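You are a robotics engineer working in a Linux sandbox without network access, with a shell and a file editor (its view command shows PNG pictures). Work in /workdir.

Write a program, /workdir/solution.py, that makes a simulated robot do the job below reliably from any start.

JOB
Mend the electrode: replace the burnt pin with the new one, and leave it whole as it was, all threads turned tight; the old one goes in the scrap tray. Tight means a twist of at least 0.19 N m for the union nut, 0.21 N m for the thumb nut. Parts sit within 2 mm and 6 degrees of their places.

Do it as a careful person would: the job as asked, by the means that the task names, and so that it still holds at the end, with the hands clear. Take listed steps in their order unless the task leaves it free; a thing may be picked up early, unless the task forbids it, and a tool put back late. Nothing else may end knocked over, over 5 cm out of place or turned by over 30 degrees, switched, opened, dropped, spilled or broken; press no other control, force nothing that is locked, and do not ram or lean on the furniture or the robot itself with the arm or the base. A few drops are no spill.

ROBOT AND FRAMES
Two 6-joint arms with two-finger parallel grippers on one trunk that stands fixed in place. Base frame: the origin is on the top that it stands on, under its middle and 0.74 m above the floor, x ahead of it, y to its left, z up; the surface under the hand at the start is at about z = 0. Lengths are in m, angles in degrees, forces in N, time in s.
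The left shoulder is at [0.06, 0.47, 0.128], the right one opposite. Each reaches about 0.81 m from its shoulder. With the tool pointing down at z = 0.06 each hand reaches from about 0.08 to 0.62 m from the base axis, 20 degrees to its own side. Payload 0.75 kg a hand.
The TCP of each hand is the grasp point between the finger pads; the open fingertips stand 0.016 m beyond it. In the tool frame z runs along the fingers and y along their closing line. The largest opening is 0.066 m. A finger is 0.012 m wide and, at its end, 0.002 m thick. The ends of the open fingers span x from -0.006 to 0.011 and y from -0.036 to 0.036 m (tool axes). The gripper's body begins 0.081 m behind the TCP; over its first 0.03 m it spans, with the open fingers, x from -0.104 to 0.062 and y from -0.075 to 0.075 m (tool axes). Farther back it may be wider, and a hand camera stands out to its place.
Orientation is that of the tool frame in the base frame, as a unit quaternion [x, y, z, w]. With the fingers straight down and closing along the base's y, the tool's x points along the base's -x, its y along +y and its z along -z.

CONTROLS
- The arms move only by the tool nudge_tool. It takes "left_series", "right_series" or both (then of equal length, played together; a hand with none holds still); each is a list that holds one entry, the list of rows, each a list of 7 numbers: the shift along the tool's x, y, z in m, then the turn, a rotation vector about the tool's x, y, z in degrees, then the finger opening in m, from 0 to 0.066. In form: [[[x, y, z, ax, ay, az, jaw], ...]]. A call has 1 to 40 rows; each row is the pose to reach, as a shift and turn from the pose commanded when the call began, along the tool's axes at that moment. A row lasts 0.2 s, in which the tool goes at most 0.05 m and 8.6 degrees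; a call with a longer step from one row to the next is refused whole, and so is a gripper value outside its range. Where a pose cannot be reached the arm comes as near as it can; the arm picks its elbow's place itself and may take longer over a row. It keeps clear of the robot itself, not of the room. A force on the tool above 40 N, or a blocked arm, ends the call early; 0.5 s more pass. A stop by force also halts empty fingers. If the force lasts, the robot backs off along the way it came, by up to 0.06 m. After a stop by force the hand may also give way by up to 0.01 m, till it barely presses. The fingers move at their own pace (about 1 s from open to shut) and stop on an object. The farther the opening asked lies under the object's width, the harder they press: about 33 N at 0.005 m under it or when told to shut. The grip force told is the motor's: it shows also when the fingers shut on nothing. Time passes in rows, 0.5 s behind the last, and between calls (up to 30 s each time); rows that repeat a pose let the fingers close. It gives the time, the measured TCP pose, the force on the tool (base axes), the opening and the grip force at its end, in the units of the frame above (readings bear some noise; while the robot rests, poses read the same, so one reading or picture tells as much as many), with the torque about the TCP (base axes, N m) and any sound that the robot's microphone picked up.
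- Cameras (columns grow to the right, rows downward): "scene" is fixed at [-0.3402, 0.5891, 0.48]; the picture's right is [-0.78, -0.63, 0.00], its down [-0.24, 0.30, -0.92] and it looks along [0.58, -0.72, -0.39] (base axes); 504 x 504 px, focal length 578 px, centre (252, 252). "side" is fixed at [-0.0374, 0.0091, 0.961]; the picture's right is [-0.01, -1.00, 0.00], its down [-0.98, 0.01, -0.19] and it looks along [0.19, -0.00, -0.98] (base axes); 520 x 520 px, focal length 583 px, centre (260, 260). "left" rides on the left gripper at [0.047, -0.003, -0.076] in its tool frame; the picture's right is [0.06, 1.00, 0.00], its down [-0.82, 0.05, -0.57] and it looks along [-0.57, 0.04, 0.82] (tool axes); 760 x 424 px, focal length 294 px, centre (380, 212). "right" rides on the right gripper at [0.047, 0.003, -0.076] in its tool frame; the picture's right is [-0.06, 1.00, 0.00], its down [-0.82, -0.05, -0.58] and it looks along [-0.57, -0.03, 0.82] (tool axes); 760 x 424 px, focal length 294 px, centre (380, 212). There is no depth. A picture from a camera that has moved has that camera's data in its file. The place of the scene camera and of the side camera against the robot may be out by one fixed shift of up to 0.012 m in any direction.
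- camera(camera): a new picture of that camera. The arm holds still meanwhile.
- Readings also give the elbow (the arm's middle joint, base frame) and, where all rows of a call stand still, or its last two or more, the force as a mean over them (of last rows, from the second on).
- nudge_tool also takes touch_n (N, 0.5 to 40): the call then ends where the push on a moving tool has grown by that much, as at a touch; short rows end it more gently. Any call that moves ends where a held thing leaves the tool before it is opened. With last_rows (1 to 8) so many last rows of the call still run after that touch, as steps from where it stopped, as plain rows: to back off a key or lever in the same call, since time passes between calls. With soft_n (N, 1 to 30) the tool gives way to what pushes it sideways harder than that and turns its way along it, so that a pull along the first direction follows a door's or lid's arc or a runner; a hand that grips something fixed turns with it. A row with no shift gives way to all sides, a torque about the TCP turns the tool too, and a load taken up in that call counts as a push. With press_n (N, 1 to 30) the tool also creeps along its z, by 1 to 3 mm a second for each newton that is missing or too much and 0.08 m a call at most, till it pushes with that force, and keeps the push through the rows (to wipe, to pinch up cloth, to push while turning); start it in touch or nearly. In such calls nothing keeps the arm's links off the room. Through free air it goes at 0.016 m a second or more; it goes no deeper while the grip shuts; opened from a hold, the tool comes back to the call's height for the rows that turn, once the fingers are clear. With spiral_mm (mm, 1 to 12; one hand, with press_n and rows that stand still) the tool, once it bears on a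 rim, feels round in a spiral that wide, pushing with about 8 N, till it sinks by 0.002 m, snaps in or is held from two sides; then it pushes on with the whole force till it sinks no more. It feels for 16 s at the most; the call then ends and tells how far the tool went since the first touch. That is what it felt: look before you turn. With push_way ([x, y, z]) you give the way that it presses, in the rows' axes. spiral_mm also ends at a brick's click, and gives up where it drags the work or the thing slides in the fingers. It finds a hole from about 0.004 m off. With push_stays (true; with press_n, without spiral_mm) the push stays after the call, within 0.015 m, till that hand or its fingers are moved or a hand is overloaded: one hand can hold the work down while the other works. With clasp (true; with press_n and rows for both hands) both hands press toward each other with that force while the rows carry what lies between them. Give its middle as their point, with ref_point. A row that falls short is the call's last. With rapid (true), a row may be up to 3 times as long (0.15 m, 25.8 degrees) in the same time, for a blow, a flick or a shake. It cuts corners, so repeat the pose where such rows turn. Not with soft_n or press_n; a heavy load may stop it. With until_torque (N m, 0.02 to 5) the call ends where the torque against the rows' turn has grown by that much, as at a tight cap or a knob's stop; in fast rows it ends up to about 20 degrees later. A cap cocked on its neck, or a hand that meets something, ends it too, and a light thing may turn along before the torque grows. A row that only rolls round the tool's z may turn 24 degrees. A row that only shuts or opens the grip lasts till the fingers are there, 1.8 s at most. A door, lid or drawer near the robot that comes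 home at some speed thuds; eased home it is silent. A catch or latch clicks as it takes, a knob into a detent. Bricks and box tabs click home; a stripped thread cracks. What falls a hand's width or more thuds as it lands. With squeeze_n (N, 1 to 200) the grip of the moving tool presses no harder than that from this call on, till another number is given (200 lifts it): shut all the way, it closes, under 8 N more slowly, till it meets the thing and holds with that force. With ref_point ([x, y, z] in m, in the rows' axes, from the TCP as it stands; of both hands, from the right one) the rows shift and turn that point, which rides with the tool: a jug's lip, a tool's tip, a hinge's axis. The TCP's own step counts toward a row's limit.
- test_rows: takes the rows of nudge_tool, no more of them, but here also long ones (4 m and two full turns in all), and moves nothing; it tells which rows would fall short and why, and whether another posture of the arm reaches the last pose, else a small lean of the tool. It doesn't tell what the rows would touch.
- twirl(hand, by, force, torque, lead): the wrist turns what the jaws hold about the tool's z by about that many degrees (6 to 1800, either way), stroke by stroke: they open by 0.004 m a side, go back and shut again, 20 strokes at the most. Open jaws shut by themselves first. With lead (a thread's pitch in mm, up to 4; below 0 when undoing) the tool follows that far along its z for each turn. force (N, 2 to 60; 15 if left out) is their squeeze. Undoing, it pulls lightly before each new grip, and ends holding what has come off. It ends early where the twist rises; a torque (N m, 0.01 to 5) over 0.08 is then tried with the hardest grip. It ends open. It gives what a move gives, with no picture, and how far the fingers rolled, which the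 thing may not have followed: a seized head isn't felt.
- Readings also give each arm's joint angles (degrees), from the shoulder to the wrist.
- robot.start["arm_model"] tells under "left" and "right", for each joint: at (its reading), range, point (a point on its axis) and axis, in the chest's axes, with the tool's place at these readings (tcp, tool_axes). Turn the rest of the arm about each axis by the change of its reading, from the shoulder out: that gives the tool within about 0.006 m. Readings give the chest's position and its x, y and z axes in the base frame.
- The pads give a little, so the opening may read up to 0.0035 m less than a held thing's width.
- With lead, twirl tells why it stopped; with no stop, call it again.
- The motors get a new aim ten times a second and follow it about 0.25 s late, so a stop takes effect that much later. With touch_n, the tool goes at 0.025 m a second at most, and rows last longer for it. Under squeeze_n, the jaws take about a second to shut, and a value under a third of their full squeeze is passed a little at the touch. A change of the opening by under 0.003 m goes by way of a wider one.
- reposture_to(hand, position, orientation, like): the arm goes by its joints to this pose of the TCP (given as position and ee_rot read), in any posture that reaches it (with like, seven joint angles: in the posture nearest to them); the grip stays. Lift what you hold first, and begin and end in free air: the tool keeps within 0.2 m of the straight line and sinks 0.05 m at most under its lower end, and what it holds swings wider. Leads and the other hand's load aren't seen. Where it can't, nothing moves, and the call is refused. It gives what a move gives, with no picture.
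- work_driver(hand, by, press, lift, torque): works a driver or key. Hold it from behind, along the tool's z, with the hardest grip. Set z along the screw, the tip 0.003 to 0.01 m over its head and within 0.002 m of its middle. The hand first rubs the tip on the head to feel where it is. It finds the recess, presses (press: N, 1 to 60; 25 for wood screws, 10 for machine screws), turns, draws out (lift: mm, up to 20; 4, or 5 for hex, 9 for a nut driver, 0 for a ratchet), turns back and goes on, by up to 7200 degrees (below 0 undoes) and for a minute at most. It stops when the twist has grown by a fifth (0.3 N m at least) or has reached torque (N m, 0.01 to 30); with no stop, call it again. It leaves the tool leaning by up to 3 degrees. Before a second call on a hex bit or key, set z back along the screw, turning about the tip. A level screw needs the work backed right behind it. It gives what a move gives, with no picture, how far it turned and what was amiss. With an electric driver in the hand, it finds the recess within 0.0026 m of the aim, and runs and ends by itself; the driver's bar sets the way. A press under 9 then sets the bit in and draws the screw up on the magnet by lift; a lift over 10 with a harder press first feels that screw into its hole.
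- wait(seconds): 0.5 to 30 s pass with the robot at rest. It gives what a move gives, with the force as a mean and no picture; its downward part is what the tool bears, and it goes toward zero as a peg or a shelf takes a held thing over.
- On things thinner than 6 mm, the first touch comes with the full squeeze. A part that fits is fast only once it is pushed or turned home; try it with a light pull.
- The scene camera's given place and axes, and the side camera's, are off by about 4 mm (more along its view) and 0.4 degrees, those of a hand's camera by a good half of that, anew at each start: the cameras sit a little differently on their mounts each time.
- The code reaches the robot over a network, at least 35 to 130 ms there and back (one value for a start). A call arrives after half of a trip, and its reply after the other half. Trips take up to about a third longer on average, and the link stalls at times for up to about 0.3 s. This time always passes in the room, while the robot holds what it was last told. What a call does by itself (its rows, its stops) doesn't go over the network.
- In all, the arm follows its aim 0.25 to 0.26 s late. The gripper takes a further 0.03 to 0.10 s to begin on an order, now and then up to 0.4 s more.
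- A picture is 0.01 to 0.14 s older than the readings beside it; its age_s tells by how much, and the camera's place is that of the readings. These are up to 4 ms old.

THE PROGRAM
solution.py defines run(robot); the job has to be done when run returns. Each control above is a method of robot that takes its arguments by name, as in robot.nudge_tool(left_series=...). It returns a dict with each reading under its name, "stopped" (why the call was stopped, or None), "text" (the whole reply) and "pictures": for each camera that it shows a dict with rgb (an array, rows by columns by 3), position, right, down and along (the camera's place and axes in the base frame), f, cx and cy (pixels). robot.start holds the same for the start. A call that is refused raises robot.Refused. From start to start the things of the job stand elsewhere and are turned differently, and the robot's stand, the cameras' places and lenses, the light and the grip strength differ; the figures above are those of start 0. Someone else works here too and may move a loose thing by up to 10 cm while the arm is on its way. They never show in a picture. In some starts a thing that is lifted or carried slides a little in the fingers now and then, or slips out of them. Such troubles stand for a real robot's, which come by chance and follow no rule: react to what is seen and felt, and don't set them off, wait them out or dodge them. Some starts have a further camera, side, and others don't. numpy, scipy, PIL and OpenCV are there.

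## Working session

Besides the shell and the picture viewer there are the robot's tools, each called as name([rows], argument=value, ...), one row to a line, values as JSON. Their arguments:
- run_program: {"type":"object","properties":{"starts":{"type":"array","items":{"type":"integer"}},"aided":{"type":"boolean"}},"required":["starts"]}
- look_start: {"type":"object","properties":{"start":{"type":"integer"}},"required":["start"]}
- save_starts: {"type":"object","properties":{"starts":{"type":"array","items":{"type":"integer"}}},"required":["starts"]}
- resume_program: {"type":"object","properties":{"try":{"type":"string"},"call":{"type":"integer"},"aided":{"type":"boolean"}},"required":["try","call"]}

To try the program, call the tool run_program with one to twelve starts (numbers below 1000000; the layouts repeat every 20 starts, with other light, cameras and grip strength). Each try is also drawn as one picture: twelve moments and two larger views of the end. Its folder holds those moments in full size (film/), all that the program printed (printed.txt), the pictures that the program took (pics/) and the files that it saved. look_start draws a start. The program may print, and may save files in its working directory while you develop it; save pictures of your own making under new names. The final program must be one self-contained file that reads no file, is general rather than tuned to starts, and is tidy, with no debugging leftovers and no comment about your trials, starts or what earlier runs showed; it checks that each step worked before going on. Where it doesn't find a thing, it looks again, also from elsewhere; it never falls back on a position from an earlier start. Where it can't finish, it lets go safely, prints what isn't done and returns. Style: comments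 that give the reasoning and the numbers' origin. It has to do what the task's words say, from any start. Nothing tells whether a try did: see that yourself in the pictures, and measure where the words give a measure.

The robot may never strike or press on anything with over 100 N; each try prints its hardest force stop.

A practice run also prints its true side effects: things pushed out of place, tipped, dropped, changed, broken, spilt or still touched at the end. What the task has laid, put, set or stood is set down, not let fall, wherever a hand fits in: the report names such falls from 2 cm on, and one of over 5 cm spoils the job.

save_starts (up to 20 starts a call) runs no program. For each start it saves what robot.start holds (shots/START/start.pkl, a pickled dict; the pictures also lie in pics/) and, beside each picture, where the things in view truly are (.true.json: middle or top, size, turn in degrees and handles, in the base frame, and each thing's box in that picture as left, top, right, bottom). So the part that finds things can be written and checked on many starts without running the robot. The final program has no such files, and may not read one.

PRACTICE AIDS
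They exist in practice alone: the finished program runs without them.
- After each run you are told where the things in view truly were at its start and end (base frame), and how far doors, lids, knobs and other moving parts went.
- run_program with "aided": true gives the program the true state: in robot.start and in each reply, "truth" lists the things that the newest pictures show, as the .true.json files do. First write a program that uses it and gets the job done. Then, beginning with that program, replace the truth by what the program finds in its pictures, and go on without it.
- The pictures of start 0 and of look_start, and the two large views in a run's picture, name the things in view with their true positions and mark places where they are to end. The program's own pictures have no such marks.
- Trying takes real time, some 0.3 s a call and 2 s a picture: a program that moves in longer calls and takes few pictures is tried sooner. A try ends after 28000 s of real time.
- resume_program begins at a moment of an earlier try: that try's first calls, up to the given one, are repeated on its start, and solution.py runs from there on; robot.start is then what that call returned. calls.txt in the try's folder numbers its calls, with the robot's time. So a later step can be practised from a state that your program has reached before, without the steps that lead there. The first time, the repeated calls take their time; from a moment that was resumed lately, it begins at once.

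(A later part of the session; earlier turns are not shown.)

```bash
cd /workdir; cat dev/p1_geom.py dev/p2_vis.py
```

```text
import copy
import itertools

import cv2
import numpy as np
from scipy.spatial import cKDTree
from scipy.spatial.transform import Rotation

MM = 0.001
DEG = np.pi / 180
UP = np.array([0.0, 0.0, 1.0])


# ---------------------------------------------------------------- rigid motions (4 x 4 matrices)

def pose(p=(0, 0, 0), rot=None):
    T = np.eye(4)
    T[:3, 3] = p
    if rot is not None:
        T[:3, :3] = rot
    return T


def turn(vector):
    return cv2.Rodrigues(np.array(vector, float))[0]


def inv(T):
    return pose(-T[:3, :3].T @ T[:3, 3], T[:3, :3].T)


def apply(T, points):
    return points @ T[:3, :3].T + T[:3, 3]


def twist(x):
    """The motion given by a shift x[:3] and a rotation vector x[3:]."""
    return pose(x[:3], turn(x[3:]))


def untwist(T):
    return np.r_[T[:3, 3], Rotation.from_matrix(T[:3, :3]).as_rotvec()]


def adjoint(T):
    """Takes a small twist in T's own axes to the same twist in the axes that T is given in."""
    rot = T[:3, :3]
    return np.block([[rot, np.cross(T[:3, 3], rot.T).T], [np.zeros((3, 3)), rot]])


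def upright(p, yaw=0.0):
    return pose(p, turn([0, 0, yaw]))


def fingers_down(p, yaw):
    """Tool pose with the fingers straight down; at yaw 0 they close along the base's y."""
    return pose(p, turn([0, 0, yaw]) @ np.diag([-1.0, 1.0, -1.0]))


def leaning(p, heading, lean, roll=0.0):
    """Tool pose with the hand leaning toward the heading, and the fingers closing across that."""
    return pose(p, turn(heading * UP) @ turn([0, lean, 0])) @ fingers_down([0, 0, 0], roll)


def raised(T, height):
    return pose(height * UP) @ T


def tilt_of(T):
    return np.arccos(np.clip(T[2, 2], -1, 1))


def yaw_of(T):
    """The yaw of an upright part or of a tool with the fingers down: both go by their y axis."""
    return np.arctan2(-T[0, 1], T[1, 1])


def wrap(angle, period=2 * np.pi):
    return (angle + period / 2) % period - period / 2


def spread(shift_mm, turn_deg, of=np.eye(4)):
    """Covariance of a twist of the pose `of`, from standard deviations (one or three of each kind)
    along the axes that the pose is given in."""
    axes = adjoint(pose(rot=of[:3, :3]))
    return axes.T @ np.diag(np.r_[np.full(3, MM) * shift_mm, np.full(3, DEG) * turn_deg] ** 2) @ axes


# ---------------------------------------------------------------- shapes and their edges

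class Solid:
    """An upright piece of a thing, given in mm: a rectangle `core` (half sizes) rounded by r, so a
    disc where there is no core. `edges` names those that show well in a picture: t(op rim),
    b(ottom rim), s(ide outline of a round piece), h(ole rims on top), u(nderside hole rims)."""

    def __init__(self, z0, z1, r, edges, core=(0, 0), at=(0, 0), holes=(), r_top=None, hollow=False):
        self.z0, self.z1, self.r, self.edges, self.hollow = z0 * MM, z1 * MM, r * MM, edges, hollow
        self.r_top = self.r if r_top is None else r_top * MM
        self.core, self.at = np.array(core) * MM, np.array(at) * MM
        self.holes = [np.array(hole) * MM for hole in holes]

    def moved(self, shift):
        twin = copy.copy(self)
        twin.at, twin.z0, twin.z1 = self.at + shift[:2], self.z0 + shift[2], self.z1 + shift[2]
        return twin

    def radius(self, z):
        return self.r + (self.r_top - self.r) * (z - self.z0) / (self.z1 - self.z0)

    @staticmethod
    def rim(centre, core, r, z, step):
        points, ways = [], []
        for k, corner in enumerate([(1, 1), (-1, 1), (-1, -1), (1, -1)]):
            count = max(1, round(r * np.pi / 2 / step))
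            arc = (k + (np.arange(count) + 0.5) / count) * np.pi / 2
            along = np.arange(step / 2, 2 * core[k % 2], step)
            a = np.r_[arc, np.full(len(along), (k + 1) * np.pi / 2)]
            way = np.c_[-np.sin(a), np.cos(a)]
            points.append(centre + core * corner + r * np.c_[np.cos(a), np.sin(a)]
                          + np.r_[0 * arc, along][:, None] * way)
            ways.append(way)
        points, ways = np.vstack(points), np.vstack(ways)
        return np.c_[points, np.full(len(points), z)], np.c_[ways, np.zeros(len(ways))]

    def edge_points(self, eye, step):
        """Points on the edges, `step` apart, with the edges' directions."""
        if 't' in self.edges:
            yield self.rim(self.at, self.core, self.r_top, self.z1, step)
        if 'b' in self.edges:
            yield self.rim(self.at, self.core, self.r, self.z0, step)
        for kind, z in (('h', self.z1), ('u', self.z0)):
            if kind in self.edges:
                for x, y, r in self.holes:
                    yield self.rim(self.at + [x, y], np.zeros(2), r, z, step)
        to_eye = eye[:2] - self.at
        if 's' in self.edges and np.hypot(*to_eye) > abs(self.radius(eye[2])):
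            count = max(1, int((self.z1 - self.z0) / step))
            for side in (1, -1):
                a = np.arctan2(to_eye[1], to_eye[0]) + side * np.arccos(self.radius(eye[2]) / np.hypot(*to_eye))
                out = np.array([np.cos(a), np.sin(a)])
                foot, top = np.r_[self.at + self.r * out, self.z0], np.r_[self.at + self.r_top * out, self.z1]
                yield line_points(foot, top, count)

    def cloud(self):
        """Points all over the piece, close enough that a finger can't slip between them."""
        levels = np.linspace(self.z0, self.z1, int((self.z1 - self.z0) / 0.012) + 2)
        points = [self.rim(self.at, self.core, self.radius(z), z, 0.004)[0] for z in levels]
        if not self.hollow:
            x, y = np.meshgrid(*(np.linspace(-half, half, int(half / 0.003) + 1) for half in self.core))
            points.append(np.c_[x.ravel(), y.ravel(), np.full(x.size, self.z1)] + [*self.at, 0])
        return np.vstack(points)

    def contains(self, points, grow):
        xy, z = points[..., :2] - self.at, points[..., 2]
        inside = np.linalg.norm(np.maximum(np.abs(xy) - self.core, 0), axis=-1) < self.radius(z) + grow
        for x, y, r in self.holes:
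            inside &= np.linalg.norm(xy - [x, y], axis=-1) > r - grow
        return inside & (z > self.z0 - grow - 1e-6) & (z < self.z1 + grow + 1e-6) & (not self.hollow)

    def hides(self, points, eye, grow):
        """Which lines of sight from the points to the eye pass through this piece."""
        sight = eye - points
        rise = np.where(np.abs(sight[:, 2]) < 1e-9, 1e-9, sight[:, 2])
        ends = (np.array([[self.z0 - grow], [self.z1 + grow]]) - points[:, 2]) / rise
        first, last = np.clip(ends.min(0), 0, 1), np.clip(ends.max(0), 0, 1)
        # The point nearest to the axis is among those tried, so a thin post is not stepped over.
        nearest = ((self.at - points[:, :2]) * sight[:, :2]).sum(1) / ((sight[:, :2] ** 2).sum(1) + 1e-12)
        t = np.c_[np.linspace(first, last, 7).T, np.clip(nearest, first, last)]
        return self.contains(points[:, None] + t[..., None] * sight[:, None], grow).any(1) & (last > first)


def line_points(a, b, count):
    share = (np.arange(count)[:, None] + 0.5) / count
    return a + share * (b - a), np.tile((b - a) / np.linalg.norm(b - a), (count, 1))


class Lines:
    """Straight edges that hide nothing: the outline of the fingers."""

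    def __init__(self, ends):
        self.ends = ends
        self.at, self.z1 = np.zeros(2), 0.0

    def edge_points(self, eye, step):
        for a, b in self.ends:
            yield line_points(a, b, int(np.linalg.norm(b - a) / step) + 1)

    def hides(self, points, eye, grow):
        return np.zeros(len(points), bool)


# Three edges of the finger on the tool's +y side, in mm from the middle of its closed tip's plane
# (x, y, z of both ends), triangulated from pictures at several openings: the far edge of its inner
# face, its tip, and the near edge of its back.
FINGER_EDGES = np.array([[[-2.7, 0.34, 12.0], [-17.77, 4.46, -30.0]],
                         [[-0.35, -0.1, 15.39], [7.15, 0.02, 15.65]],
                         [[9.1, 3.4, 12.0], [15.45, 17.68, -20.0]]]) * MM


def finger_edges(opening):
    return [Lines([(ends + [0, opening / 2, 0]) * [1, side, 1] for ends in FINGER_EDGES for side in (1, -1)])]


# ---------------------------------------------------------------- fitting shapes to a picture

FARTHEST_SLIDE = 48   # px: 9 degrees of the camera's view, more than the hand is ever read wrong


class View:
    """A hand camera's picture with its colour gradients. Poses given to it are in the camera's frame."""

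    def __init__(self, picture):
        self.rgb = np.asarray(picture['rgb'])
        self.f = picture['f']
        self.centre = np.array([picture['cx'], picture['cy']]) - 0.5   # pixel 0 spans 0 to 1
        self.size = np.array(self.rgb.shape[1::-1])
        self.blind = np.zeros(self.rgb.shape[:2], np.uint8)
        smooth = cv2.GaussianBlur(self.rgb.astype(np.float32), (0, 0), 0.8)
        grey = smooth.mean(2, keepdims=True)
        # Hue counts double, since shade changes the brightness but not the hue; dividing by the
        # brightness around makes the gradients the same in any light.
        mixed = grey + 2 * cv2.GaussianBlur(smooth - grey, (0, 0), 0.7)
        gain = 1 / (cv2.GaussianBlur(grey, (0, 0), 2.0)[..., None] + 30) / np.sqrt(3) / 8
        self.gx = cv2.Sobel(mixed, cv2.CV_32F, 1, 0) * gain
        self.gy = cv2.Sobel(mixed, cv2.CV_32F, 0, 1) * gain
        self.slope = np.sqrt((self.gx ** 2 + self.gy ** 2).sum(2))
        self.grey, self.edge_maps = grey[..., 0], None

    def streak(self, foot, top, r):
        """The share of a rod of radius r that is clearly brighter inside than at both of its sides."""
        axis, way = line_points(foot, top, 12)
        across = np.cross(axis, way)
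        across *= r / np.linalg.norm(across, axis=1, keepdims=True)
        at = self.project(axis + np.array([-1.1, 1.1, -0.4, 0, 0.4])[:, None, None] * across).astype(np.float32)
        grey = cv2.remap(self.grey, at[..., 0], at[..., 1], cv2.INTER_LINEAR) + 1
        return (np.clip((grey[2:].max(0) / grey[:2].max(0) - 1.05) / 0.2, 0, 1) * self.shows(axis)).mean()

    def clutter(self, points):
        """The share of edges among the pixels just outside the hull of the points."""
        around = self.outline(points, 14) & ~self.outline(points, 4) & (self.blind == 0)
        return (self.slope[around] > 0.03).mean() if around.any() else 1.0

    def tinted(self, tint):
        """The pixels whose hue lies in the range `tint` (degrees), and that are clearly coloured."""
        hue, saturation, _ = cv2.split(cv2.cvtColor(cv2.blur(self.rgb, (3, 3)) / np.float32(255), cv2.COLOR_RGB2HSV))
        return ((hue - tint[0]) % 360 < tint[1] - tint[0]) & (saturation > 0.38)

    def outline(self, points, grow=0):
        """The pixels inside the hull of the points."""
        mask = np.zeros_like(self.blind)
        points = points[points[:, 2] > 0.01]
        if len(points) > 2:
            hull = cv2.convexHull(np.clip(self.project(points), -3000, 3000).round().astype(np.int32))
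            cv2.fillConvexPoly(mask, hull, 1)
            if grow:
                cv2.polylines(mask, [hull], True, 1, 2 * grow)
        return mask > 0

    def near_edges(self, T, shape, reach):
        """The pixels within `reach` of the shape's edges."""
        mask = np.zeros_like(self.blind)
        u, v = self.project(apply(T, self.visible_edges(T, shape, ())[0])).round().astype(int).T
        mask[v, u] = 1
        return cv2.dilate(mask, np.ones((2 * reach + 1,) * 2)) > 0

    def patches(self, mask, radius, least):
        """The middles of the patches of about that radius (px) that the mask fills by the share `least`."""
        small = cv2.resize((mask & (self.blind == 0)).astype(np.float32), None, fx=0.25, fy=0.25,
                           interpolation=cv2.INTER_AREA)
        filled = cv2.GaussianBlur(small, (0, 0), radius / 6, borderType=cv2.BORDER_CONSTANT)
        side = int(radius / 4) * 2 + 3
        v, u = np.nonzero((filled == cv2.dilate(filled, np.ones((side, side)))) & (filled > least))
        return (np.c_[u, v] * 4 + 1.5)[np.argsort(-filled[v, u])]

    def project(self, points):
        return self.centre + self.f * points[..., :2] / np.maximum(points[..., 2:], 1e-4)

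    def shows(self, points):
        """Which points lie in the picture and not behind the fingers."""
        uv = self.project(points)
        ok = (points[..., 2] > 0.02) & (uv > 2).all(-1) & (uv < self.size - 3).all(-1)
        u, v = np.round(uv[ok]).astype(int).T
        ok[ok] = self.blind[v, u] == 0
        return ok

    def mask_fingers(self, tool, opening):
        """Blinds all beyond each finger's outline, the gripper's dark body included."""
        for side in (1, -1):
            inner, tip, back = (FINGER_EDGES + [0, opening / 2, 0]) * [1, side, 1]
            outline = self.project(apply(tool, np.array(
                [inner[0] + 1.6 * (inner[1] - inner[0]), inner[0], tip[0] - [MM, 0, 0], tip[1] + [MM, 0, 0],
                 back[0], back[1]])))
            outward = np.sign(outline[-1, 0] - outline[3, 0]) * 2000
            corners = np.vstack([outline, outline[-1] + [outward, -0.06 * abs(outward)],
                                 outline[0] + [outward, 500], outline[0] + [0, 500]])
            cv2.fillPoly(self.blind, [np.round(corners).astype(np.int32)], 1)
        self.blind = cv2.dilate(self.blind, np.ones((7, 7), np.uint8))

    def visible_edges(self, T, shape, others):
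        """Points about 3 px apart on the edges of `shape` that nothing in `others` (shape, pose) hides."""
        eye = inv(T)[:3, 3]
        found = [edge for solid in shape for edge in solid.edge_points(
            eye, 3 * np.linalg.norm(eye - [*solid.at, solid.z1]) / self.f)]
        points, ways = (np.vstack(column) for column in zip(*found))
        ok = self.shows(apply(T, points))
        for solids, back, grow in [(shape, np.eye(4), -0.15 * MM)] + [
                (solids, inv(at) @ T, 0.3 * MM) for solids, at in others]:
            for solid in solids:
                ok[ok] = ~solid.hides(apply(back, points[ok]), apply(back, eye), grow)
        return points[ok], ways[ok]

    def linearise(self, T, points, ways):
        """Each point's pixel, the edge's normal there, and how a twist of the thing moves it along that."""
        seen = apply(T, points)
        uv = self.project(seen)
        along = self.project(seen + 1e-4 * ways @ T[:3, :3].T) - uv
        normal = along[:, ::-1] * [1, -1] / (np.linalg.norm(along, axis=1, keepdims=True) + 1e-12)
        rate = self.f / seen[:, 2:] * np.c_[normal, -(normal * seen[:, :2]).sum(1) / seen[:, 2]] @ T[:3, :3]
        return uv, normal, np.c_[rate, np.cross(points, rate)]

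    def edges_near(self, uv, normal, reach):
        """Where along each normal the picture has an edge running the right way, and how clear it is."""
        offsets = np.arange(-reach, reach + 0.01, 0.5)
        at = (uv[:, None] + offsets[None, :, None] * normal[:, None]).astype(np.float32)
        gx, gy = (cv2.remap(g, at[..., 0], at[..., 1], cv2.INTER_CUBIC) for g in (self.gx, self.gy))
        nx, ny = normal[:, 0, None, None], normal[:, 1, None, None]
        across, along = np.linalg.norm(gx * nx + gy * ny, axis=2), np.linalg.norm(gy * nx - gx * ny, axis=2)
        before, here, after = across[:, :-2], across[:, 1:-1], across[:, 2:]
        peak = (here > before) & (here >= after) & (here > 1.8 * along[:, 1:-1])
        where = offsets[1:-1] + peak * 0.25 * (after - before) / np.maximum(2 * here - before - after, 1e-9)
        # Grain and the bench's mottling stay under about 0.012; from 0.05 on an edge is beyond doubt.
        return where, peak * np.clip((here - 0.012) / 0.04, 0, 1) * 1.5 * np.sqrt(here / (here + 0.1))

    def fit(self, expected, doubt, shape, others, start, scales):
        """Draws the shape onto the edges near it, with a reach that shrinks through `scales` (px).
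        `doubt` is the covariance of its twist from `expected`."""
        T, prior = start, np.linalg.inv(doubt)
        for scale in scales:
            points, ways = self.visible_edges(T, shape, others)
            if len(points) < 12:
                return Fit(T)
            uv, normal, J = self.linearise(T, points, ways)
            where, clear = self.edges_near(uv, normal, int(3 * scale + 1))
            pull, x = prior @ untwist(inv(expected) @ T), np.zeros(6)
            for _ in range(5):
                vote = clear * np.exp(-0.5 * ((where - (J @ x)[:, None]) / scale) ** 2)
                goal = (vote * where).sum(1) / (vote.sum(1) + 1e-9)
                hit = vote.sum(1) / (vote.sum(1) + 0.15)
                weight = hit / (6 * scale ** 2)   # neighbours err alike: six points count as one
                information = J.T @ (weight[:, None] * J)
                x = np.linalg.solve(information + prior, J.T @ (weight * goal) - pull)
            T = T @ twist(x)
        return Fit(T, hit.mean(), len(points), information, J.T @ (weight * (goal - J @ x)))

    def slide(self, T, shape, reach, others=()):
        """Slides the shape's outline over the picture by up to `reach` px, to where most of it lies on
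        edges. The pose is turned about the camera to match."""
        points, ways = self.visible_edges(T, shape, others)
        if len(points) < 12:
            return Fit(T)
        uv, normal, _ = self.linearise(T, points, ways)
        if self.edge_maps is None:
            self.edge_maps = []
            for a in np.arange(8) * np.pi / 8:
                across = np.linalg.norm(self.gx * np.cos(a) + self.gy * np.sin(a), axis=2)
                along = np.linalg.norm(self.gy * np.cos(a) - self.gx * np.sin(a), axis=2)
                clear = np.clip((across - 1.5 * along - 0.01) / 0.04, 0, 1).astype(np.float32) * (self.blind == 0)
                clear = cv2.GaussianBlur(cv2.dilate(clear, np.ones((3, 3))), (0, 0), 1.2)
                self.edge_maps.append(np.pad(clear, FARTHEST_SLIDE))
        reach = int(min(reach, FARTHEST_SLIDE))
        bins = np.round(np.arctan2(normal[:, 1], normal[:, 0]) / np.pi * 8).astype(int) % 8
        score = sum(self.edge_maps[k][v - reach:v + reach + 1, u - reach:u + reach + 1]
                    for (u, v), k in zip(np.round(uv).astype(int) + FARTHEST_SLIDE, bins))
        shift = np.array(np.unravel_index(score.argmax(), score.shape))[::-1] - reach
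        was, now = self.ray(uv.mean(0)), self.ray(uv.mean(0) + shift)
        return Fit(pose(rot=turn(np.cross(was, now))) @ T, score.max() / len(points), len(points))

    def match(self, expected, doubt, shape, others, slide=True):
        """Fits the shape; where the doubt is more than the fit can bridge, it is first slid into place."""
        blur = self.f * np.sqrt(np.linalg.eigvalsh(doubt[:3, :3]).max()) / np.linalg.norm(expected[:3, 3])
        start = self.slide(expected, shape, 3 * blur, others).T if slide and blur > 3 else expected
        return self.fit(expected, doubt, shape, others, start, (5, 3, 2, 1.4, 1, 0.7)[0 if blur > 8 else 1:])

    def ray(self, uv):
        way = np.r_[(np.array(uv) - self.centre) / self.f, 1]
        return way / np.linalg.norm(way)


class Fit:
    """A fitted pose, the share of the model's edge points that found an edge, their count, and what
    the picture alone says of the pose (information and pull on its twist)."""

    def __init__(self, T, share=0.0, count=0, information=np.zeros((6, 6)), pull=np.zeros(6)):
        self.T, self.share, self.count, self.information, self.pull = T, share, count, information, pull

    @property
    def score(self):
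        """Of two poses, the better one explains more edges without asking for some that aren't there."""
        return self.count * (self.share - 0.45)
```

```bash
cd /workdir; cat dev/p3_arm.py dev/p4_things.py
```

```text
# ---------------------------------------------------------------- one arm: true pose and exact moves

# The camera in the tool's frame, as the task gives it (mm, and the picture's right and line of sight).
MOUNTS = {'left': ((47, -3, -76), (0.0598, 0.9982, 0), (-0.5738, 0.0349, 0.8183)),
          'right': ((47, 3, -76), (-0.0598, 0.9982, 0), (-0.5738, -0.0349, 0.8183))}
JOINTS = [0, 1, 3, 4, 5, 6]   # the third of the seven listed joints is fixed
WIDE_OPEN = 0.066
# How far each joint stays behind its command through friction, as seen in slow steps to and fro.
SLACK = np.array([0.15, 0.65, 0.42, 0.15, 0.25, 0.2]) * DEG


class Trouble(Exception):
    """A step could not be done."""


class Slipped(Trouble):
    """The part has left the fingers."""


class Arm:
    """Knows where the hand truly is. The readings are put right by 20 unknowns, learnt from pictures:
    the joints' zeros (6), the sag of shoulder and elbow with reach (2), the arm's stand against the
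    jig (6) and the camera's seat on the hand (6)."""

    def __init__(self, robot, name):
        self.robot, self.name = robot, name
        model, chest = robot.start['arm_model'][name], np.array(robot.start['chest position'])
        self.home = np.array(model['at'])[JOINTS] * DEG
        self.limits = np.array(model['range'])[JOINTS] * DEG
        self.points = np.array(model['point'])[JOINTS] + chest
        self.axes = np.array(model['axis'])[JOINTS]
        self.axes /= np.linalg.norm(self.axes, axis=1, keepdims=True)
        self.home_tool = pose(robot.start[name + '_position'],
                              Rotation.from_matrix(np.array(model['tool_axes']).T).as_matrix())
        self.shoulder = self.points[1]
        self.side = np.sign(self.shoulder[1])
        self.clockwise = np.sign(self.axes[5] @ self.home_tool[:3, 2])   # the arms are mirror images
        place, right, along = (np.array(v, float) for v in MOUNTS[name])
        self.mount = pose(place * MM, Rotation.from_matrix(np.c_[right, np.cross(along, right), along]).as_matrix())
        self.errors = np.zeros(20)
        # The task's 2 to 6 degrees at the tool come to about 1.5 degrees a joint. The stand is loose
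        # along the bench, because the jig's place is fixed from a first, rough sighting.
        self.prior = np.diag(1 / np.r_[np.array([0.7, 0.7, 1, 1.5, 1.5, 2]) * DEG, 0.01, 0.01,
                                       np.array([25, 25, 1]) * MM, np.array([0.3, 0.3, 4]) * DEG,
                                       [1.7 * MM] * 3, [0.2 * DEG] * 3] ** 2)
        self.doubt = np.linalg.inv(self.prior)
        self.sightings = []
        self.holding, self.in_hand, self.practised = None, None, False
        self.take(robot.start)
        self.jaw = min(WIDE_OPEN, self.opening)
        # Rows count from the commanded pose, which is never told: it is tracked for each joint,
        # together with the joint's slack, by a Kalman filter.
        self.command, self.slack = self.q.copy(), SLACK.copy()
        self.track = np.array([np.diag([s / 2, s / 4]) ** 2 for s in SLACK])

    # ---- kinematics

    def chain(self, q):
        """The tool's pose for joint angles q, and the joints' axes and points."""
        T, axes, points = np.eye(4), [], []
        for axis, point, angle in zip(self.axes, self.points, q - self.home):
            axes.append(T[:3, :3] @ axis)
            points.append(apply(T, point))
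            rot = turn(axis * angle)
            T = T @ pose(point - rot @ point, rot)
        return T @ self.home_tool, np.array(axes), np.array(points)

    def model(self, q, errors):
        """The true tool pose for the readings q, and its twist (tool axes) per joint and per unknown."""
        _, axes, points = self.chain(q)
        lever = (np.cross(points[4] - points[1:3], [0, 0, -1]) * axes[1:3]).sum(1)
        T, axes, points = self.chain(q + errors[:6] + np.r_[0, lever * errors[6:8], 0, 0, 0])
        per_joint = adjoint(inv(T)) @ np.c_[np.cross(points, axes), axes].T
        T = twist(errors[8:14]) @ T
        return T, per_joint, np.c_[per_joint, per_joint[:, 1:3] * lever, adjoint(inv(T))]

    def solve(self, goal, q, errors):
        """Joint angles near q that bring the tool to the goal, or None if there are none."""
        for _ in range(30):
            T, per_joint, _ = self.model(q, errors)
            miss = untwist(inv(T) @ goal)
            if np.abs(miss).max() < 1e-5:
                return q
            step = np.linalg.solve(per_joint.T @ per_joint + 1e-6 * np.eye(6), per_joint.T @ miss)
            q = q + step / max(1, np.abs(step).max() / 0.4)
        return None

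    def take(self, reply):
        """Keeps a reply's readings. The angles come in 0.1 degrees, the pose finer: so use the pose."""
        self.reply = reply
        read = pose(reply[self.name + '_position'], Rotation.from_quat(reply[self.name + '_ee_rot']).as_matrix())
        q = np.array(reply[self.name + '_joint angles'])[JOINTS] * DEG
        fine = self.solve(read, q, np.zeros(20))
        self.q = q if fine is None else fine
        self.opening = reply[self.name + '_opening']
        self.torque = reply[self.name + '_wrist_torque'][2]

    @property
    def tool(self):
        return self.model(self.q, self.errors)[0]

    @property
    def calibrated(self):
        return any(q is not None for q, *_ in self.sightings)

    @property
    def rolled(self):
        """The last joint's angle, clockwise from above."""
        return self.clockwise * self.q[5]

    @property
    def lens(self):
        """The camera in the tool's frame."""
        return self.mount @ twist(self.errors[14:])

    # ---- learning from pictures

    def look(self):
        view = View(self.robot.camera(camera=self.name)['pictures'][self.name])
        view.arm, view.q, view.opening = self, self.q, self.opening
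        if all(q is not None for q, *_ in self.sightings) and not self.holding:
            self.learn_lens(view)
        view.mask_fingers(inv(self.lens), self.opening)
        return view

    def camera(self, view):
        """Where the camera stood for this picture, by all that has been learnt up to now."""
        return self.model(view.q, self.errors)[0] @ self.lens

    def expect(self, q, thing, errors):
        """A thing's pose in the camera's frame, and how it twists with each unknown. With q None the
        thing is the tool itself."""
        lens = self.mount @ twist(errors[14:])
        if q is None:
            return inv(lens), -np.c_[np.zeros((6, 14)), adjoint(lens)]
        tool, _, per_unknown = self.model(q, errors)
        back = inv(thing) @ tool
        return inv(back @ lens), -np.c_[adjoint(back) @ per_unknown, adjoint(back @ lens)]

    def learn(self, q, thing, fit):
        """Adds a sighting and fits the unknowns anew. The model is good near where it was fitted, so
        a sighting counts the less the farther from here it was made; one that is at odds with the
        rest counts less too."""
        weak = np.linalg.inv(spread(20, 10))
        self.sightings.append((q, thing, fit.T @ twist(np.linalg.solve(fit.information + weak, fit.pull)),
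                               np.linalg.inv(fit.information + weak)))
        for round_ in range(4):
            here = self.tool
            normal, right = self.prior.copy(), -self.prior @ self.errors
            for q, thing, seen, noise in self.sightings[:6] + self.sightings[6:][-24:]:
                expected, J = self.expect(q, thing, self.errors)
                if q is not None:
                    tool = thing @ inv(expected) @ inv(self.lens)
                    away = untwist(inv(here) @ tool)
                    away = np.linalg.norm(away[:3]) + 0.02 * np.linalg.norm(away[3:])
                    carry = adjoint(inv(thing) @ tool)
                    noise = noise + carry @ spread(0.1 + 8 * away, 0.08 + 2 * away) @ carry.T
                weight = np.linalg.inv(noise)
                miss = untwist(inv(expected) @ seen)
                if round_:
                    weight = weight / (1 + miss @ weight @ miss / 12)
                normal += J.T @ weight @ J
                right += J.T @ weight @ miss
            self.errors = self.errors + np.linalg.solve(normal, right)
        self.doubt = np.linalg.inv(normal)

    def learn_lens(self, view):
        """Finds the camera's seat from where the empty fingers show in its picture."""
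        expected, J = self.expect(None, None, self.errors)
        fit = view.fit(expected, J @ self.doubt @ J.T, finger_edges(view.opening), (), expected,
                       (10, 8, 6, 4, 2.5, 1.5, 1, 0.7))
        if fit.share > 0.75:
            self.learn(None, None, fit)

    # ---- moving

    def posture(self, goal):
        """Joint angles for the goal with the wrist bent down and clear of all stops, or None."""
        q = np.r_[self.q[:3], 0, 80 * DEG, 0]
        q[5] = self.clockwise * wrap(yaw_of(self.chain(q)[0]) - yaw_of(goal))
        q = self.solve(goal, q, self.errors)
        if q is not None:
            q[5] = wrap(q[5])
            # Nearly stretched (elbow under 25 degrees) or with a straight wrist, small moves of the tool
            # take large ones of the joints.
            if (np.abs(q - self.limits.mean(1)) < np.ptp(self.limits, axis=1) / 2 - 6 * DEG).all() \
                    and q[2] > 25 * DEG and q[4] > 15 * DEG:
                return q
        return None

    def play(self, rows, **options):
        """Plays rows and tells whether they ran to their end."""
        try:
            self.take(self.robot.nudge_tool(**{self.name + '_series': [np.array(rows, float).tolist()]}, **options))
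        except self.robot.Refused as refusal:
            raise Trouble(f'a move of the {self.name} arm was refused: {refusal}') from None
        if self.reply['stopped']:
            self.lose_track()
        if self.holding and (self.opening < 0.003 or 'left the tool' in (self.reply['stopped'] or '')):
            raise Slipped(f'the {self.holding.name} slipped out of the {self.name} hand')
        return not self.reply['stopped']

    def send(self, commands, **options):
        """Plays commanded joint angles as rows."""
        while commands:
            back, rows = inv(self.chain(self.command)[0]), []
            for q in commands[:40]:
                x = untwist(back @ self.chain(q)[0])
                if np.linalg.norm(x[3:]) > 165 * DEG:   # past a half turn the rotation vector would flip
                    break
                rows.append([*x[:3], *x[3:] / DEG, self.jaw])
            if not self.play(rows, **options):
                return False
            self.command, commands = commands[len(rows) - 1].copy(), commands[len(rows):]
        return True

    def lose_track(self):
        """After a call that set the command by itself, take it to be where the arm is."""
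        self.command = self.q.copy()
        self.track[:, 0, 0] += self.slack ** 2

    def path(self, goals, step):
        """Joint angles along straight lines through the goals, `step` apart, easing in at the end."""
        path, start = [self.q], self.tool
        for goal in goals:
            x = untwist(inv(start) @ goal)
            count = int(np.ceil(max(np.linalg.norm(x[:3]) / step, np.linalg.norm(x[3:]) / (7 * DEG), 1)))
            shares = list(np.arange(1, count + 1) / count)
            if goal is goals[-1] and np.linalg.norm(x[:3]) > 0.004:
                shares[-1:] = [1 - 0.35 / count, 1 - 0.1 / count, 1]
            for share in shares:
                q = self.solve(start @ twist(share * x), path[-1], self.errors)
                if q is None:
                    raise Trouble(f'the {self.name} arm does not reach {goal[:3, 3].round(3)}')
                path.append(q)
            start = goal

    def move(self, *goals, step=0.025, free=True, **options):
        """Moves the true tool through the goals. Each joint is commanded ahead by its slack; at the end
        the command is taken back to the middle of the slack, so that the arm neither creeps on nor
        leans. `free` says that nothing will hold it back, so its lag tells the command and the slack."""
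        path = self.path(goals, step)
        way, mark, commands = np.zeros(6), path[0].copy(), []
        for q in path[1:]:
            moved = np.abs(q - mark) > 0.02 * DEG
            way[moved], mark[moved] = np.sign(q - mark)[moved], q[moved]
            commands.append(q + way * self.slack)
        commands += [commands[-1]] * 2 + [path[-1]]
        if not self.send(self.thin(commands), **options):
            return False
        self.track[:, 0, 0] += (0.04 * DEG) ** 2 + (0.004 * np.abs(path[-1] - path[0])) ** 2
        self.track[:, 1, 1] += (0.03 * SLACK) ** 2
        for j in np.nonzero(free * way)[0]:
            # The joint stopped one true slack short of the command that was held.
            h = np.array([1, -way[j]])
            gain = self.track[j] @ h / (h @ self.track[j] @ h + (0.06 * DEG) ** 2)
            shift, more = gain * (self.q[j] - path[-1][j])
            self.command[j] += shift
            self.slack[j] = np.clip(self.slack[j] + more, 0.5 * SLACK[j], 2.5 * SLACK[j])
            self.track[j] -= np.outer(gain, h @ self.track[j])
        return True

    def thin(self, commands):
        """Splits each step that is longer than a row may be (0.05 m, 8.6 degrees)."""
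        rows, last = [], self.command
        for q in commands:
            x = untwist(inv(self.chain(last)[0]) @ self.chain(q)[0])
            count = int(max(np.linalg.norm(x[:3]) / 0.045, np.linalg.norm(x[3:]) / (8 * DEG))) + 1
            rows += [last + (q - last) * k / count for k in range(1, count + 1)]
            last = q
        return rows

    def miss(self, goal):
        """How far the tool is from the goal: the shift in the base's axes, and the angle."""
        tool = self.tool
        return goal[:3, 3] - tool[:3, 3], np.linalg.norm(untwist(inv(tool) @ goal)[3:])

    def settle(self, goal, within, **options):
        """Corrects until the tool stands on the goal or touches; the height may be off by twice as much."""
        for _ in range(5):
            shift, angle = self.miss(goal)
            if np.hypot(*shift[:2]) < within and abs(shift[2]) < 2 * within and angle < within / MM * DEG:
                return
            if not self.move(goal, **options):
                return

    def set_jaw(self, jaw):
        self.jaw = min(jaw, WIDE_OPEN)
        self.play([[0, 0, 0, 0, 0, 0, self.jaw]] * 2)

    def roll(self, angle, jaw, rise=0.0, rate=23 * DEG, hold=0, **options):
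        """Sets the jaw, then turns the last joint alone (clockwise from above if positive), rising along
        the tool's axis as a nut does on its thread."""
        self.jaw = jaw
        shares = [*np.linspace(0, 1, int(abs(angle) / rate) + 2), *[1] * hold]
        if not self.play([[0, 0, -rise * share, 0, 0, angle * share / DEG, jaw] for share in shares], **options):
            return False
        self.command = self.solve(self.chain(self.command)[0] @ pose(-rise * UP), self.command, np.zeros(20))
        self.command = self.command + [0, 0, 0, 0, 0, self.clockwise * angle]
        return True


# ---------------------------------------------------------------- the things of the job

# Hues in degrees. The bench and the steel parts have too little colour to count as any of them.
RED, BROWN, COPPER, BRASS = (-12, 11), (12, 32), (12, 36), (34, 66)


class Thing:
    """A thing with its shape, its pose T (None while unknown), its tint, the tilts in degrees that it
    can rest at, and the turn after which it looks the same (0 if it is round)."""

    def __init__(self, name, shape, tint=None, rests=(0,), period=0, T=None):
        self.name, self.shape, self.tint, self.rests, self.period, self.T = name, shape, tint, rests, period, T
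        self.astray = False   # true when it has fallen, or is for another reason not at T
        self.clouds = [solid.cloud() for solid in shape]
        self.cloud = np.vstack(self.clouds)
        self.low, self.high = self.cloud.min(0), self.cloud.max(0)
        self.middle = (self.low + self.high) / 2
        self.size = np.linalg.norm(self.high - self.middle)

    @property
    def place(self):
        return apply(self.T, self.middle)

    def resting(self, xy, floor, rot):
        """Its pose when it lies turned by rot on a floor of that height, with its middle over xy."""
        return pose([*(xy[:2] - (rot @ self.middle)[:2]), floor - (self.cloud @ rot[2]).min()], rot)

    def turns(self, tilt):
        """The ways it can be turned at this tilt, close enough for a fit to bridge the gaps."""
        period = self.period if tilt % 180 == 0 else 360
        return [turn(yaw * DEG * UP) @ turn([0, tilt * DEG, 0])
                for yaw in np.arange(0, max(period, 1), 10 if self.size > 0.03 else 20)]


class Part(Thing):
    """A part of the electrode. In mm: its seat on the jig (x, z), the height at which its foot comes
    free of the rest, its width between the fingers, the TCP's height over its foot for a grip from
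    above, the height of the place to grip it by when it has fallen over, and the lift at which the
    loose part inside it, if taken along, can still drop back. A nut has a thread: its pitch in mm
    and the number of turns."""

    def __init__(self, name, shape, tint, rests, seat, free, width, grip, belly, parted=0, thread=None, tight=0,
                 period=0):
        super().__init__(name, shape, tint, rests, period)
        self.seat = pose([seat[0] * MM, 0, seat[1] * MM])
        self.free, self.width, self.grip, self.belly, self.parted = np.array([free, width, grip, belly, parted]) * MM
        self.pitch, self.turns_on = (thread[0] * MM, thread[1]) if thread else (0, 0)
        # Where it comes to rest when it is dropped into place: a nut on the start of its thread.
        self.loose = raised(self.seat, self.pitch * self.turns_on)
        # In the tool's frame when it is gripped from above, on the middle of the pads.
        self.upright_hold = inv(fingers_down([PAD[0], 0, self.grip], 0))
        self.undone = 0.0   # turns from its seat
        self.jaw, self.tight = min(self.width + 0.014, WIDE_OPEN), tight

    def gap(self, T, points):
        """How near it comes at pose T to the points or to the bench."""
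        return min(box_gap(apply(inv(T), points), self.low, self.high), apply(T, corners(self.low, self.high))[:, 2].min())


# All sizes are in mm, measured from hand camera pictures taken from several sides. The jig's frame is on
# the bench under the electrode's axis, with x along the plate.
STUDS = (58, -58)
PLATE_TOP, TRAY_FLOOR, HOLDER_FLOOR = 10 * MM, 4 * MM, 4 * MM
JIG = ([Solid(0, 9.3, 1.5, 'tb', core=(84, 54)), Solid(10, 26, 21, ''), Solid(26, 59.9, 14.9, 'th', holes=[(0, 0, 8.9)])]
       + [Solid(10, 11, 7.4, 't', at=(x, y)) for x in (-75, 75) for y in (-45, 45)]
       + [Solid(10, 72, 8, 'tbs', at=(x, 0)) for x in STUDS] + [Solid(72, 96.8, 3.9, 't', at=(x, 0), r_top=3) for x in STUDS])
TRAY = [Solid(0, 3.9, 8, '', core=(57, 42)), Solid(0, 27.5, 8, 't', core=(57, 42), hollow=True)]
HOLDER = [Solid(0, 16, 5, 'tbh', core=(20, 20), holes=[(0, 0, 8.8)])]
PIN = [Solid(0, 10, 8, 'tbs'), Solid(10, 56, 5, 's'), Solid(56, 66, 5, 'st', r_top=1.2)]
SLEEVE = [Solid(0, 24, 8, 'tbshu', holes=[(0, 0, 5.45)])]
FACE = [Solid(0, 3.6, 14.75, 'tbsu', holes=[(0, 0, 8.9)]), Solid(3.6, 27.8, 11.9, 'tbsh', holes=[(0, 0, 5.75)])]
UNION_NUT = [Solid(0, 12, 20.7, 'bsu', holes=[(0, 0, 15.4)]), Solid(12, 17.9, 20.7, 'tshu', holes=[(0, 0, 12.8)])]
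GUARD = [Solid(0, 9.6, 6.9, 'tbh', core=(65, 18), holes=[(0, 0, 14.2)] + [(x, 0, 4.8) for x in STUDS])]
THUMB_NUT = [Solid(0, 6, 8.9, 'tbsu', holes=[(0, 0, 4.4)]), Solid(6, 17.9, 13.7, 'tbsh', holes=[(0, 0, 4.4)])]
# The robot's trunk: a foot, and a pole that leans back by 1 in 3.
TRUNK = [Solid(0, 50, 48, ''), Solid(50, 95, 40, '')] + [
    Solid(z, z + 10, 19, '', at=((90 - z) / 3, 0)) for z in range(95, 500, 10)]
ARM_FOOT = [Solid(0, 60, 110, ''), Solid(60, 200, 75, '')]   # with the shoulder on it


# ---------------------------------------------------------------- room for the hand

TIP = 0.0155                            # the fingertips' z in the tool's frame
PAD = np.array([0.003, 0.0, 0.0115])    # the middle of the pads near the tips, which is where they bear
# The gripper's body fills the span that the task gives only as a cross, as pictures of it show: the
# fingers' rail, the wrist with its bracket, and the camera.
HAND_BOXES = np.array([[[-28, -75, -112], [28, 75, -68]], [[-104, -32, -200], [45, 32, -81]],
                       [[30, -15, -110], [62, 15, -62]]]) * MM


def box_gap(points, low, high):
    """How near the points come to the box; below 0 if one is inside."""
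    out = np.maximum(low - points, points - high)
    return (np.linalg.norm(np.maximum(out, 0), axis=1) + np.minimum(out.max(1), 0)).min(initial=1)


def corners(low, high):
    return np.stack(np.meshgrid(*np.c_[low, high]), -1).reshape(-1, 3)


def hand_gaps(tool, jaw, points):
    """How near the fingers come to the points or to the bench, and how near the rest of the hand. The
    fingertips may graze the bench, so they count as 4 mm farther from it than they are."""
    points = apply(inv(tool), points)
    x, y, z = points.T
    back = np.clip(TIP - z, 0, 0.09)   # the fingers widen from their tips by the slopes of FINGER_EDGES
    fingers = np.max([-0.001 - 0.37 * back - x, x - 0.0085 - 0.2 * back, z - TIP, -0.081 - z,
                      jaw / 2 - np.abs(y), np.abs(y) - jaw / 2 - 0.002 - 0.45 * back], axis=0)
    tips = apply(tool, corners([-0.001, -jaw / 2, TIP], [0.0085, jaw / 2, TIP]))
    return np.array([min(fingers.min(initial=1), tips[:, 2].min() + 0.004),
                     min(min(box_gap(points, *box), apply(tool, corners(*box))[:, 2].min()) for box in HAND_BOXES)])


class Bench:
    """A map of where the bench is bare, in cells of 5 mm."""

    CELL, LOW, HIGH = 0.005, np.array([-0.3, -0.55]), np.array([0.6, 0.55])

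    def __init__(self, views, jig, things):
        x, y = np.meshgrid(*(np.arange(a, b, self.CELL) for a, b in zip(self.LOW, self.HIGH)), indexing='ij')
        self.cells = np.stack([x, y, 0 * x], -1)
        bare = np.zeros(x.shape, np.uint8)
        for view in views:
            back = inv(view.arm.camera(view))
            seen = apply(back, self.cells)
            ok = view.shows(seen)
            u, v = view.project(seen[ok]).round().astype(int).T
            bare[ok] |= self.bare_pixels(view, view.outline(apply(back @ jig.T, jig.cloud), 15))[v, u]
        # Under the known things the bench is taken to go on, since they are reckoned with by their shapes.
        for thing in things:
            points = apply(thing.T, thing.cloud)
            hull = cv2.convexHull(np.stack(self.index(points[points[:, 2] < 0.1])[::-1], 1).astype(np.int32))
            cv2.fillConvexPoly(bare, hull, 1)
            cv2.polylines(bare, [hull], True, 1, 5)
        bare = cv2.morphologyEx(bare, cv2.MORPH_CLOSE, np.ones((5, 5), np.uint8))
        self.room = cv2.distanceTransform(bare, cv2.DIST_L2, 5) * self.CELL
        # What is wider than 75 mm, half as much again as the holder, is the leaflet or lies beyond the bench.
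        wide = cv2.morphologyEx(1 - bare, cv2.MORPH_OPEN, cv2.getStructuringElement(cv2.MORPH_ELLIPSE, (15, 15)))
        self.foreign = cv2.dilate(wide, np.ones((3, 3)))
        # What else stands there is of unknown height. It is taken to rise from its border by 2 in 1, a little
        # steeper than the leaflet leans, up to the leaflet's 0.27 m. That faces the work, and its sides are upright.
        depth = cv2.distanceTransform(1 - bare, cv2.DIST_L2, 5)
        rows, middle = np.arange(len(bare))[:, None], self.index(jig.place[None])[0][0]
        ahead = rows - np.maximum.accumulate(np.where(wide & (rows > middle), 0, rows))
        behind = np.minimum.accumulate(np.where(wide & (rows < middle), len(bare), rows)[::-1])[::-1] - rows
        # Spread by 40 mm sideways, this also holds at the sides of a leaflet that is turned by 17 degrees.
        depth = np.maximum(depth, wide * cv2.dilate((ahead + behind).astype(np.float32), np.ones((1, 17))))
        heights = np.minimum(2 * self.CELL * depth, 0.27)[::3, ::3]
        beside = np.maximum(cv2.erode(heights, np.ones((3, 3))), self.CELL)
        self.cloud = np.vstack([(self.cells[::3, ::3] + (heights - down)[..., None] * UP)[heights - down >= beside]
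                                for down in np.arange(0, 0.27, 0.035)])

    @staticmethod
    def bare_pixels(view, near_jig):
        """The bench is the patch without edges that lies around the jig, and any other of the same colour."""
        smooth = ~cv2.dilate((view.slope > 0.035).astype(np.uint8), np.ones((3, 3))).astype(bool) & (view.blind == 0)
        count, labels, stats, _ = cv2.connectedComponentsWithStats(smooth.astype(np.uint8), connectivity=4)
        contact = np.bincount(labels[near_jig], minlength=count)
        large = [k for k in np.argsort(-contact) if k and stats[k, cv2.CC_STAT_AREA] > 1500]
        if not large or not contact[large[0]]:
            return np.zeros_like(smooth)
        colours = np.log([view.rgb[labels == k].mean(0) + 1 for k in large])
        return np.isin(labels, [k for k, colour in zip(large, colours)
                                if np.abs(colour - colours[0]).max() < 0.25 and np.ptp(colour - colours[0]) < 0.06])

    def foreign_pixels(self, view):
        """The pixels that show the leaflet's foot or what lies beyond the bench."""
        back = inv(view.arm.camera(view))
        to_camera = np.c_[back[:3, [1, 0]] * self.CELL, apply(back, np.r_[self.LOW, 0])]
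        lens = np.c_[view.f * np.eye(3)[:, :2], [*view.centre, 1]]
        return cv2.warpPerspective(self.foreign, lens @ to_camera, view.blind.shape[::-1], borderValue=1) > 0

    def index(self, points):
        return tuple(np.clip(((points[:, :2] - self.LOW) / self.CELL).round().astype(int),
                             0, np.array(self.cells.shape[:2]) - 1).T)

    def room_at(self, points):
        """How far the points are from the border of the bare bench."""
        return self.room[self.index(points)]

    def open_between(self, a, b):
        return not self.foreign[self.index(np.linspace(a, b, 50))].any()

    def surrounds(self, point, radius):
        """Whether much of a circle round the point is bare bench, as it is not round the leaflet's pictures."""
        a = np.arange(16) * np.pi / 8
        return (self.room_at(point[:2] + radius * np.c_[np.cos(a), np.sin(a)]) > 0).mean() > 0.45
```

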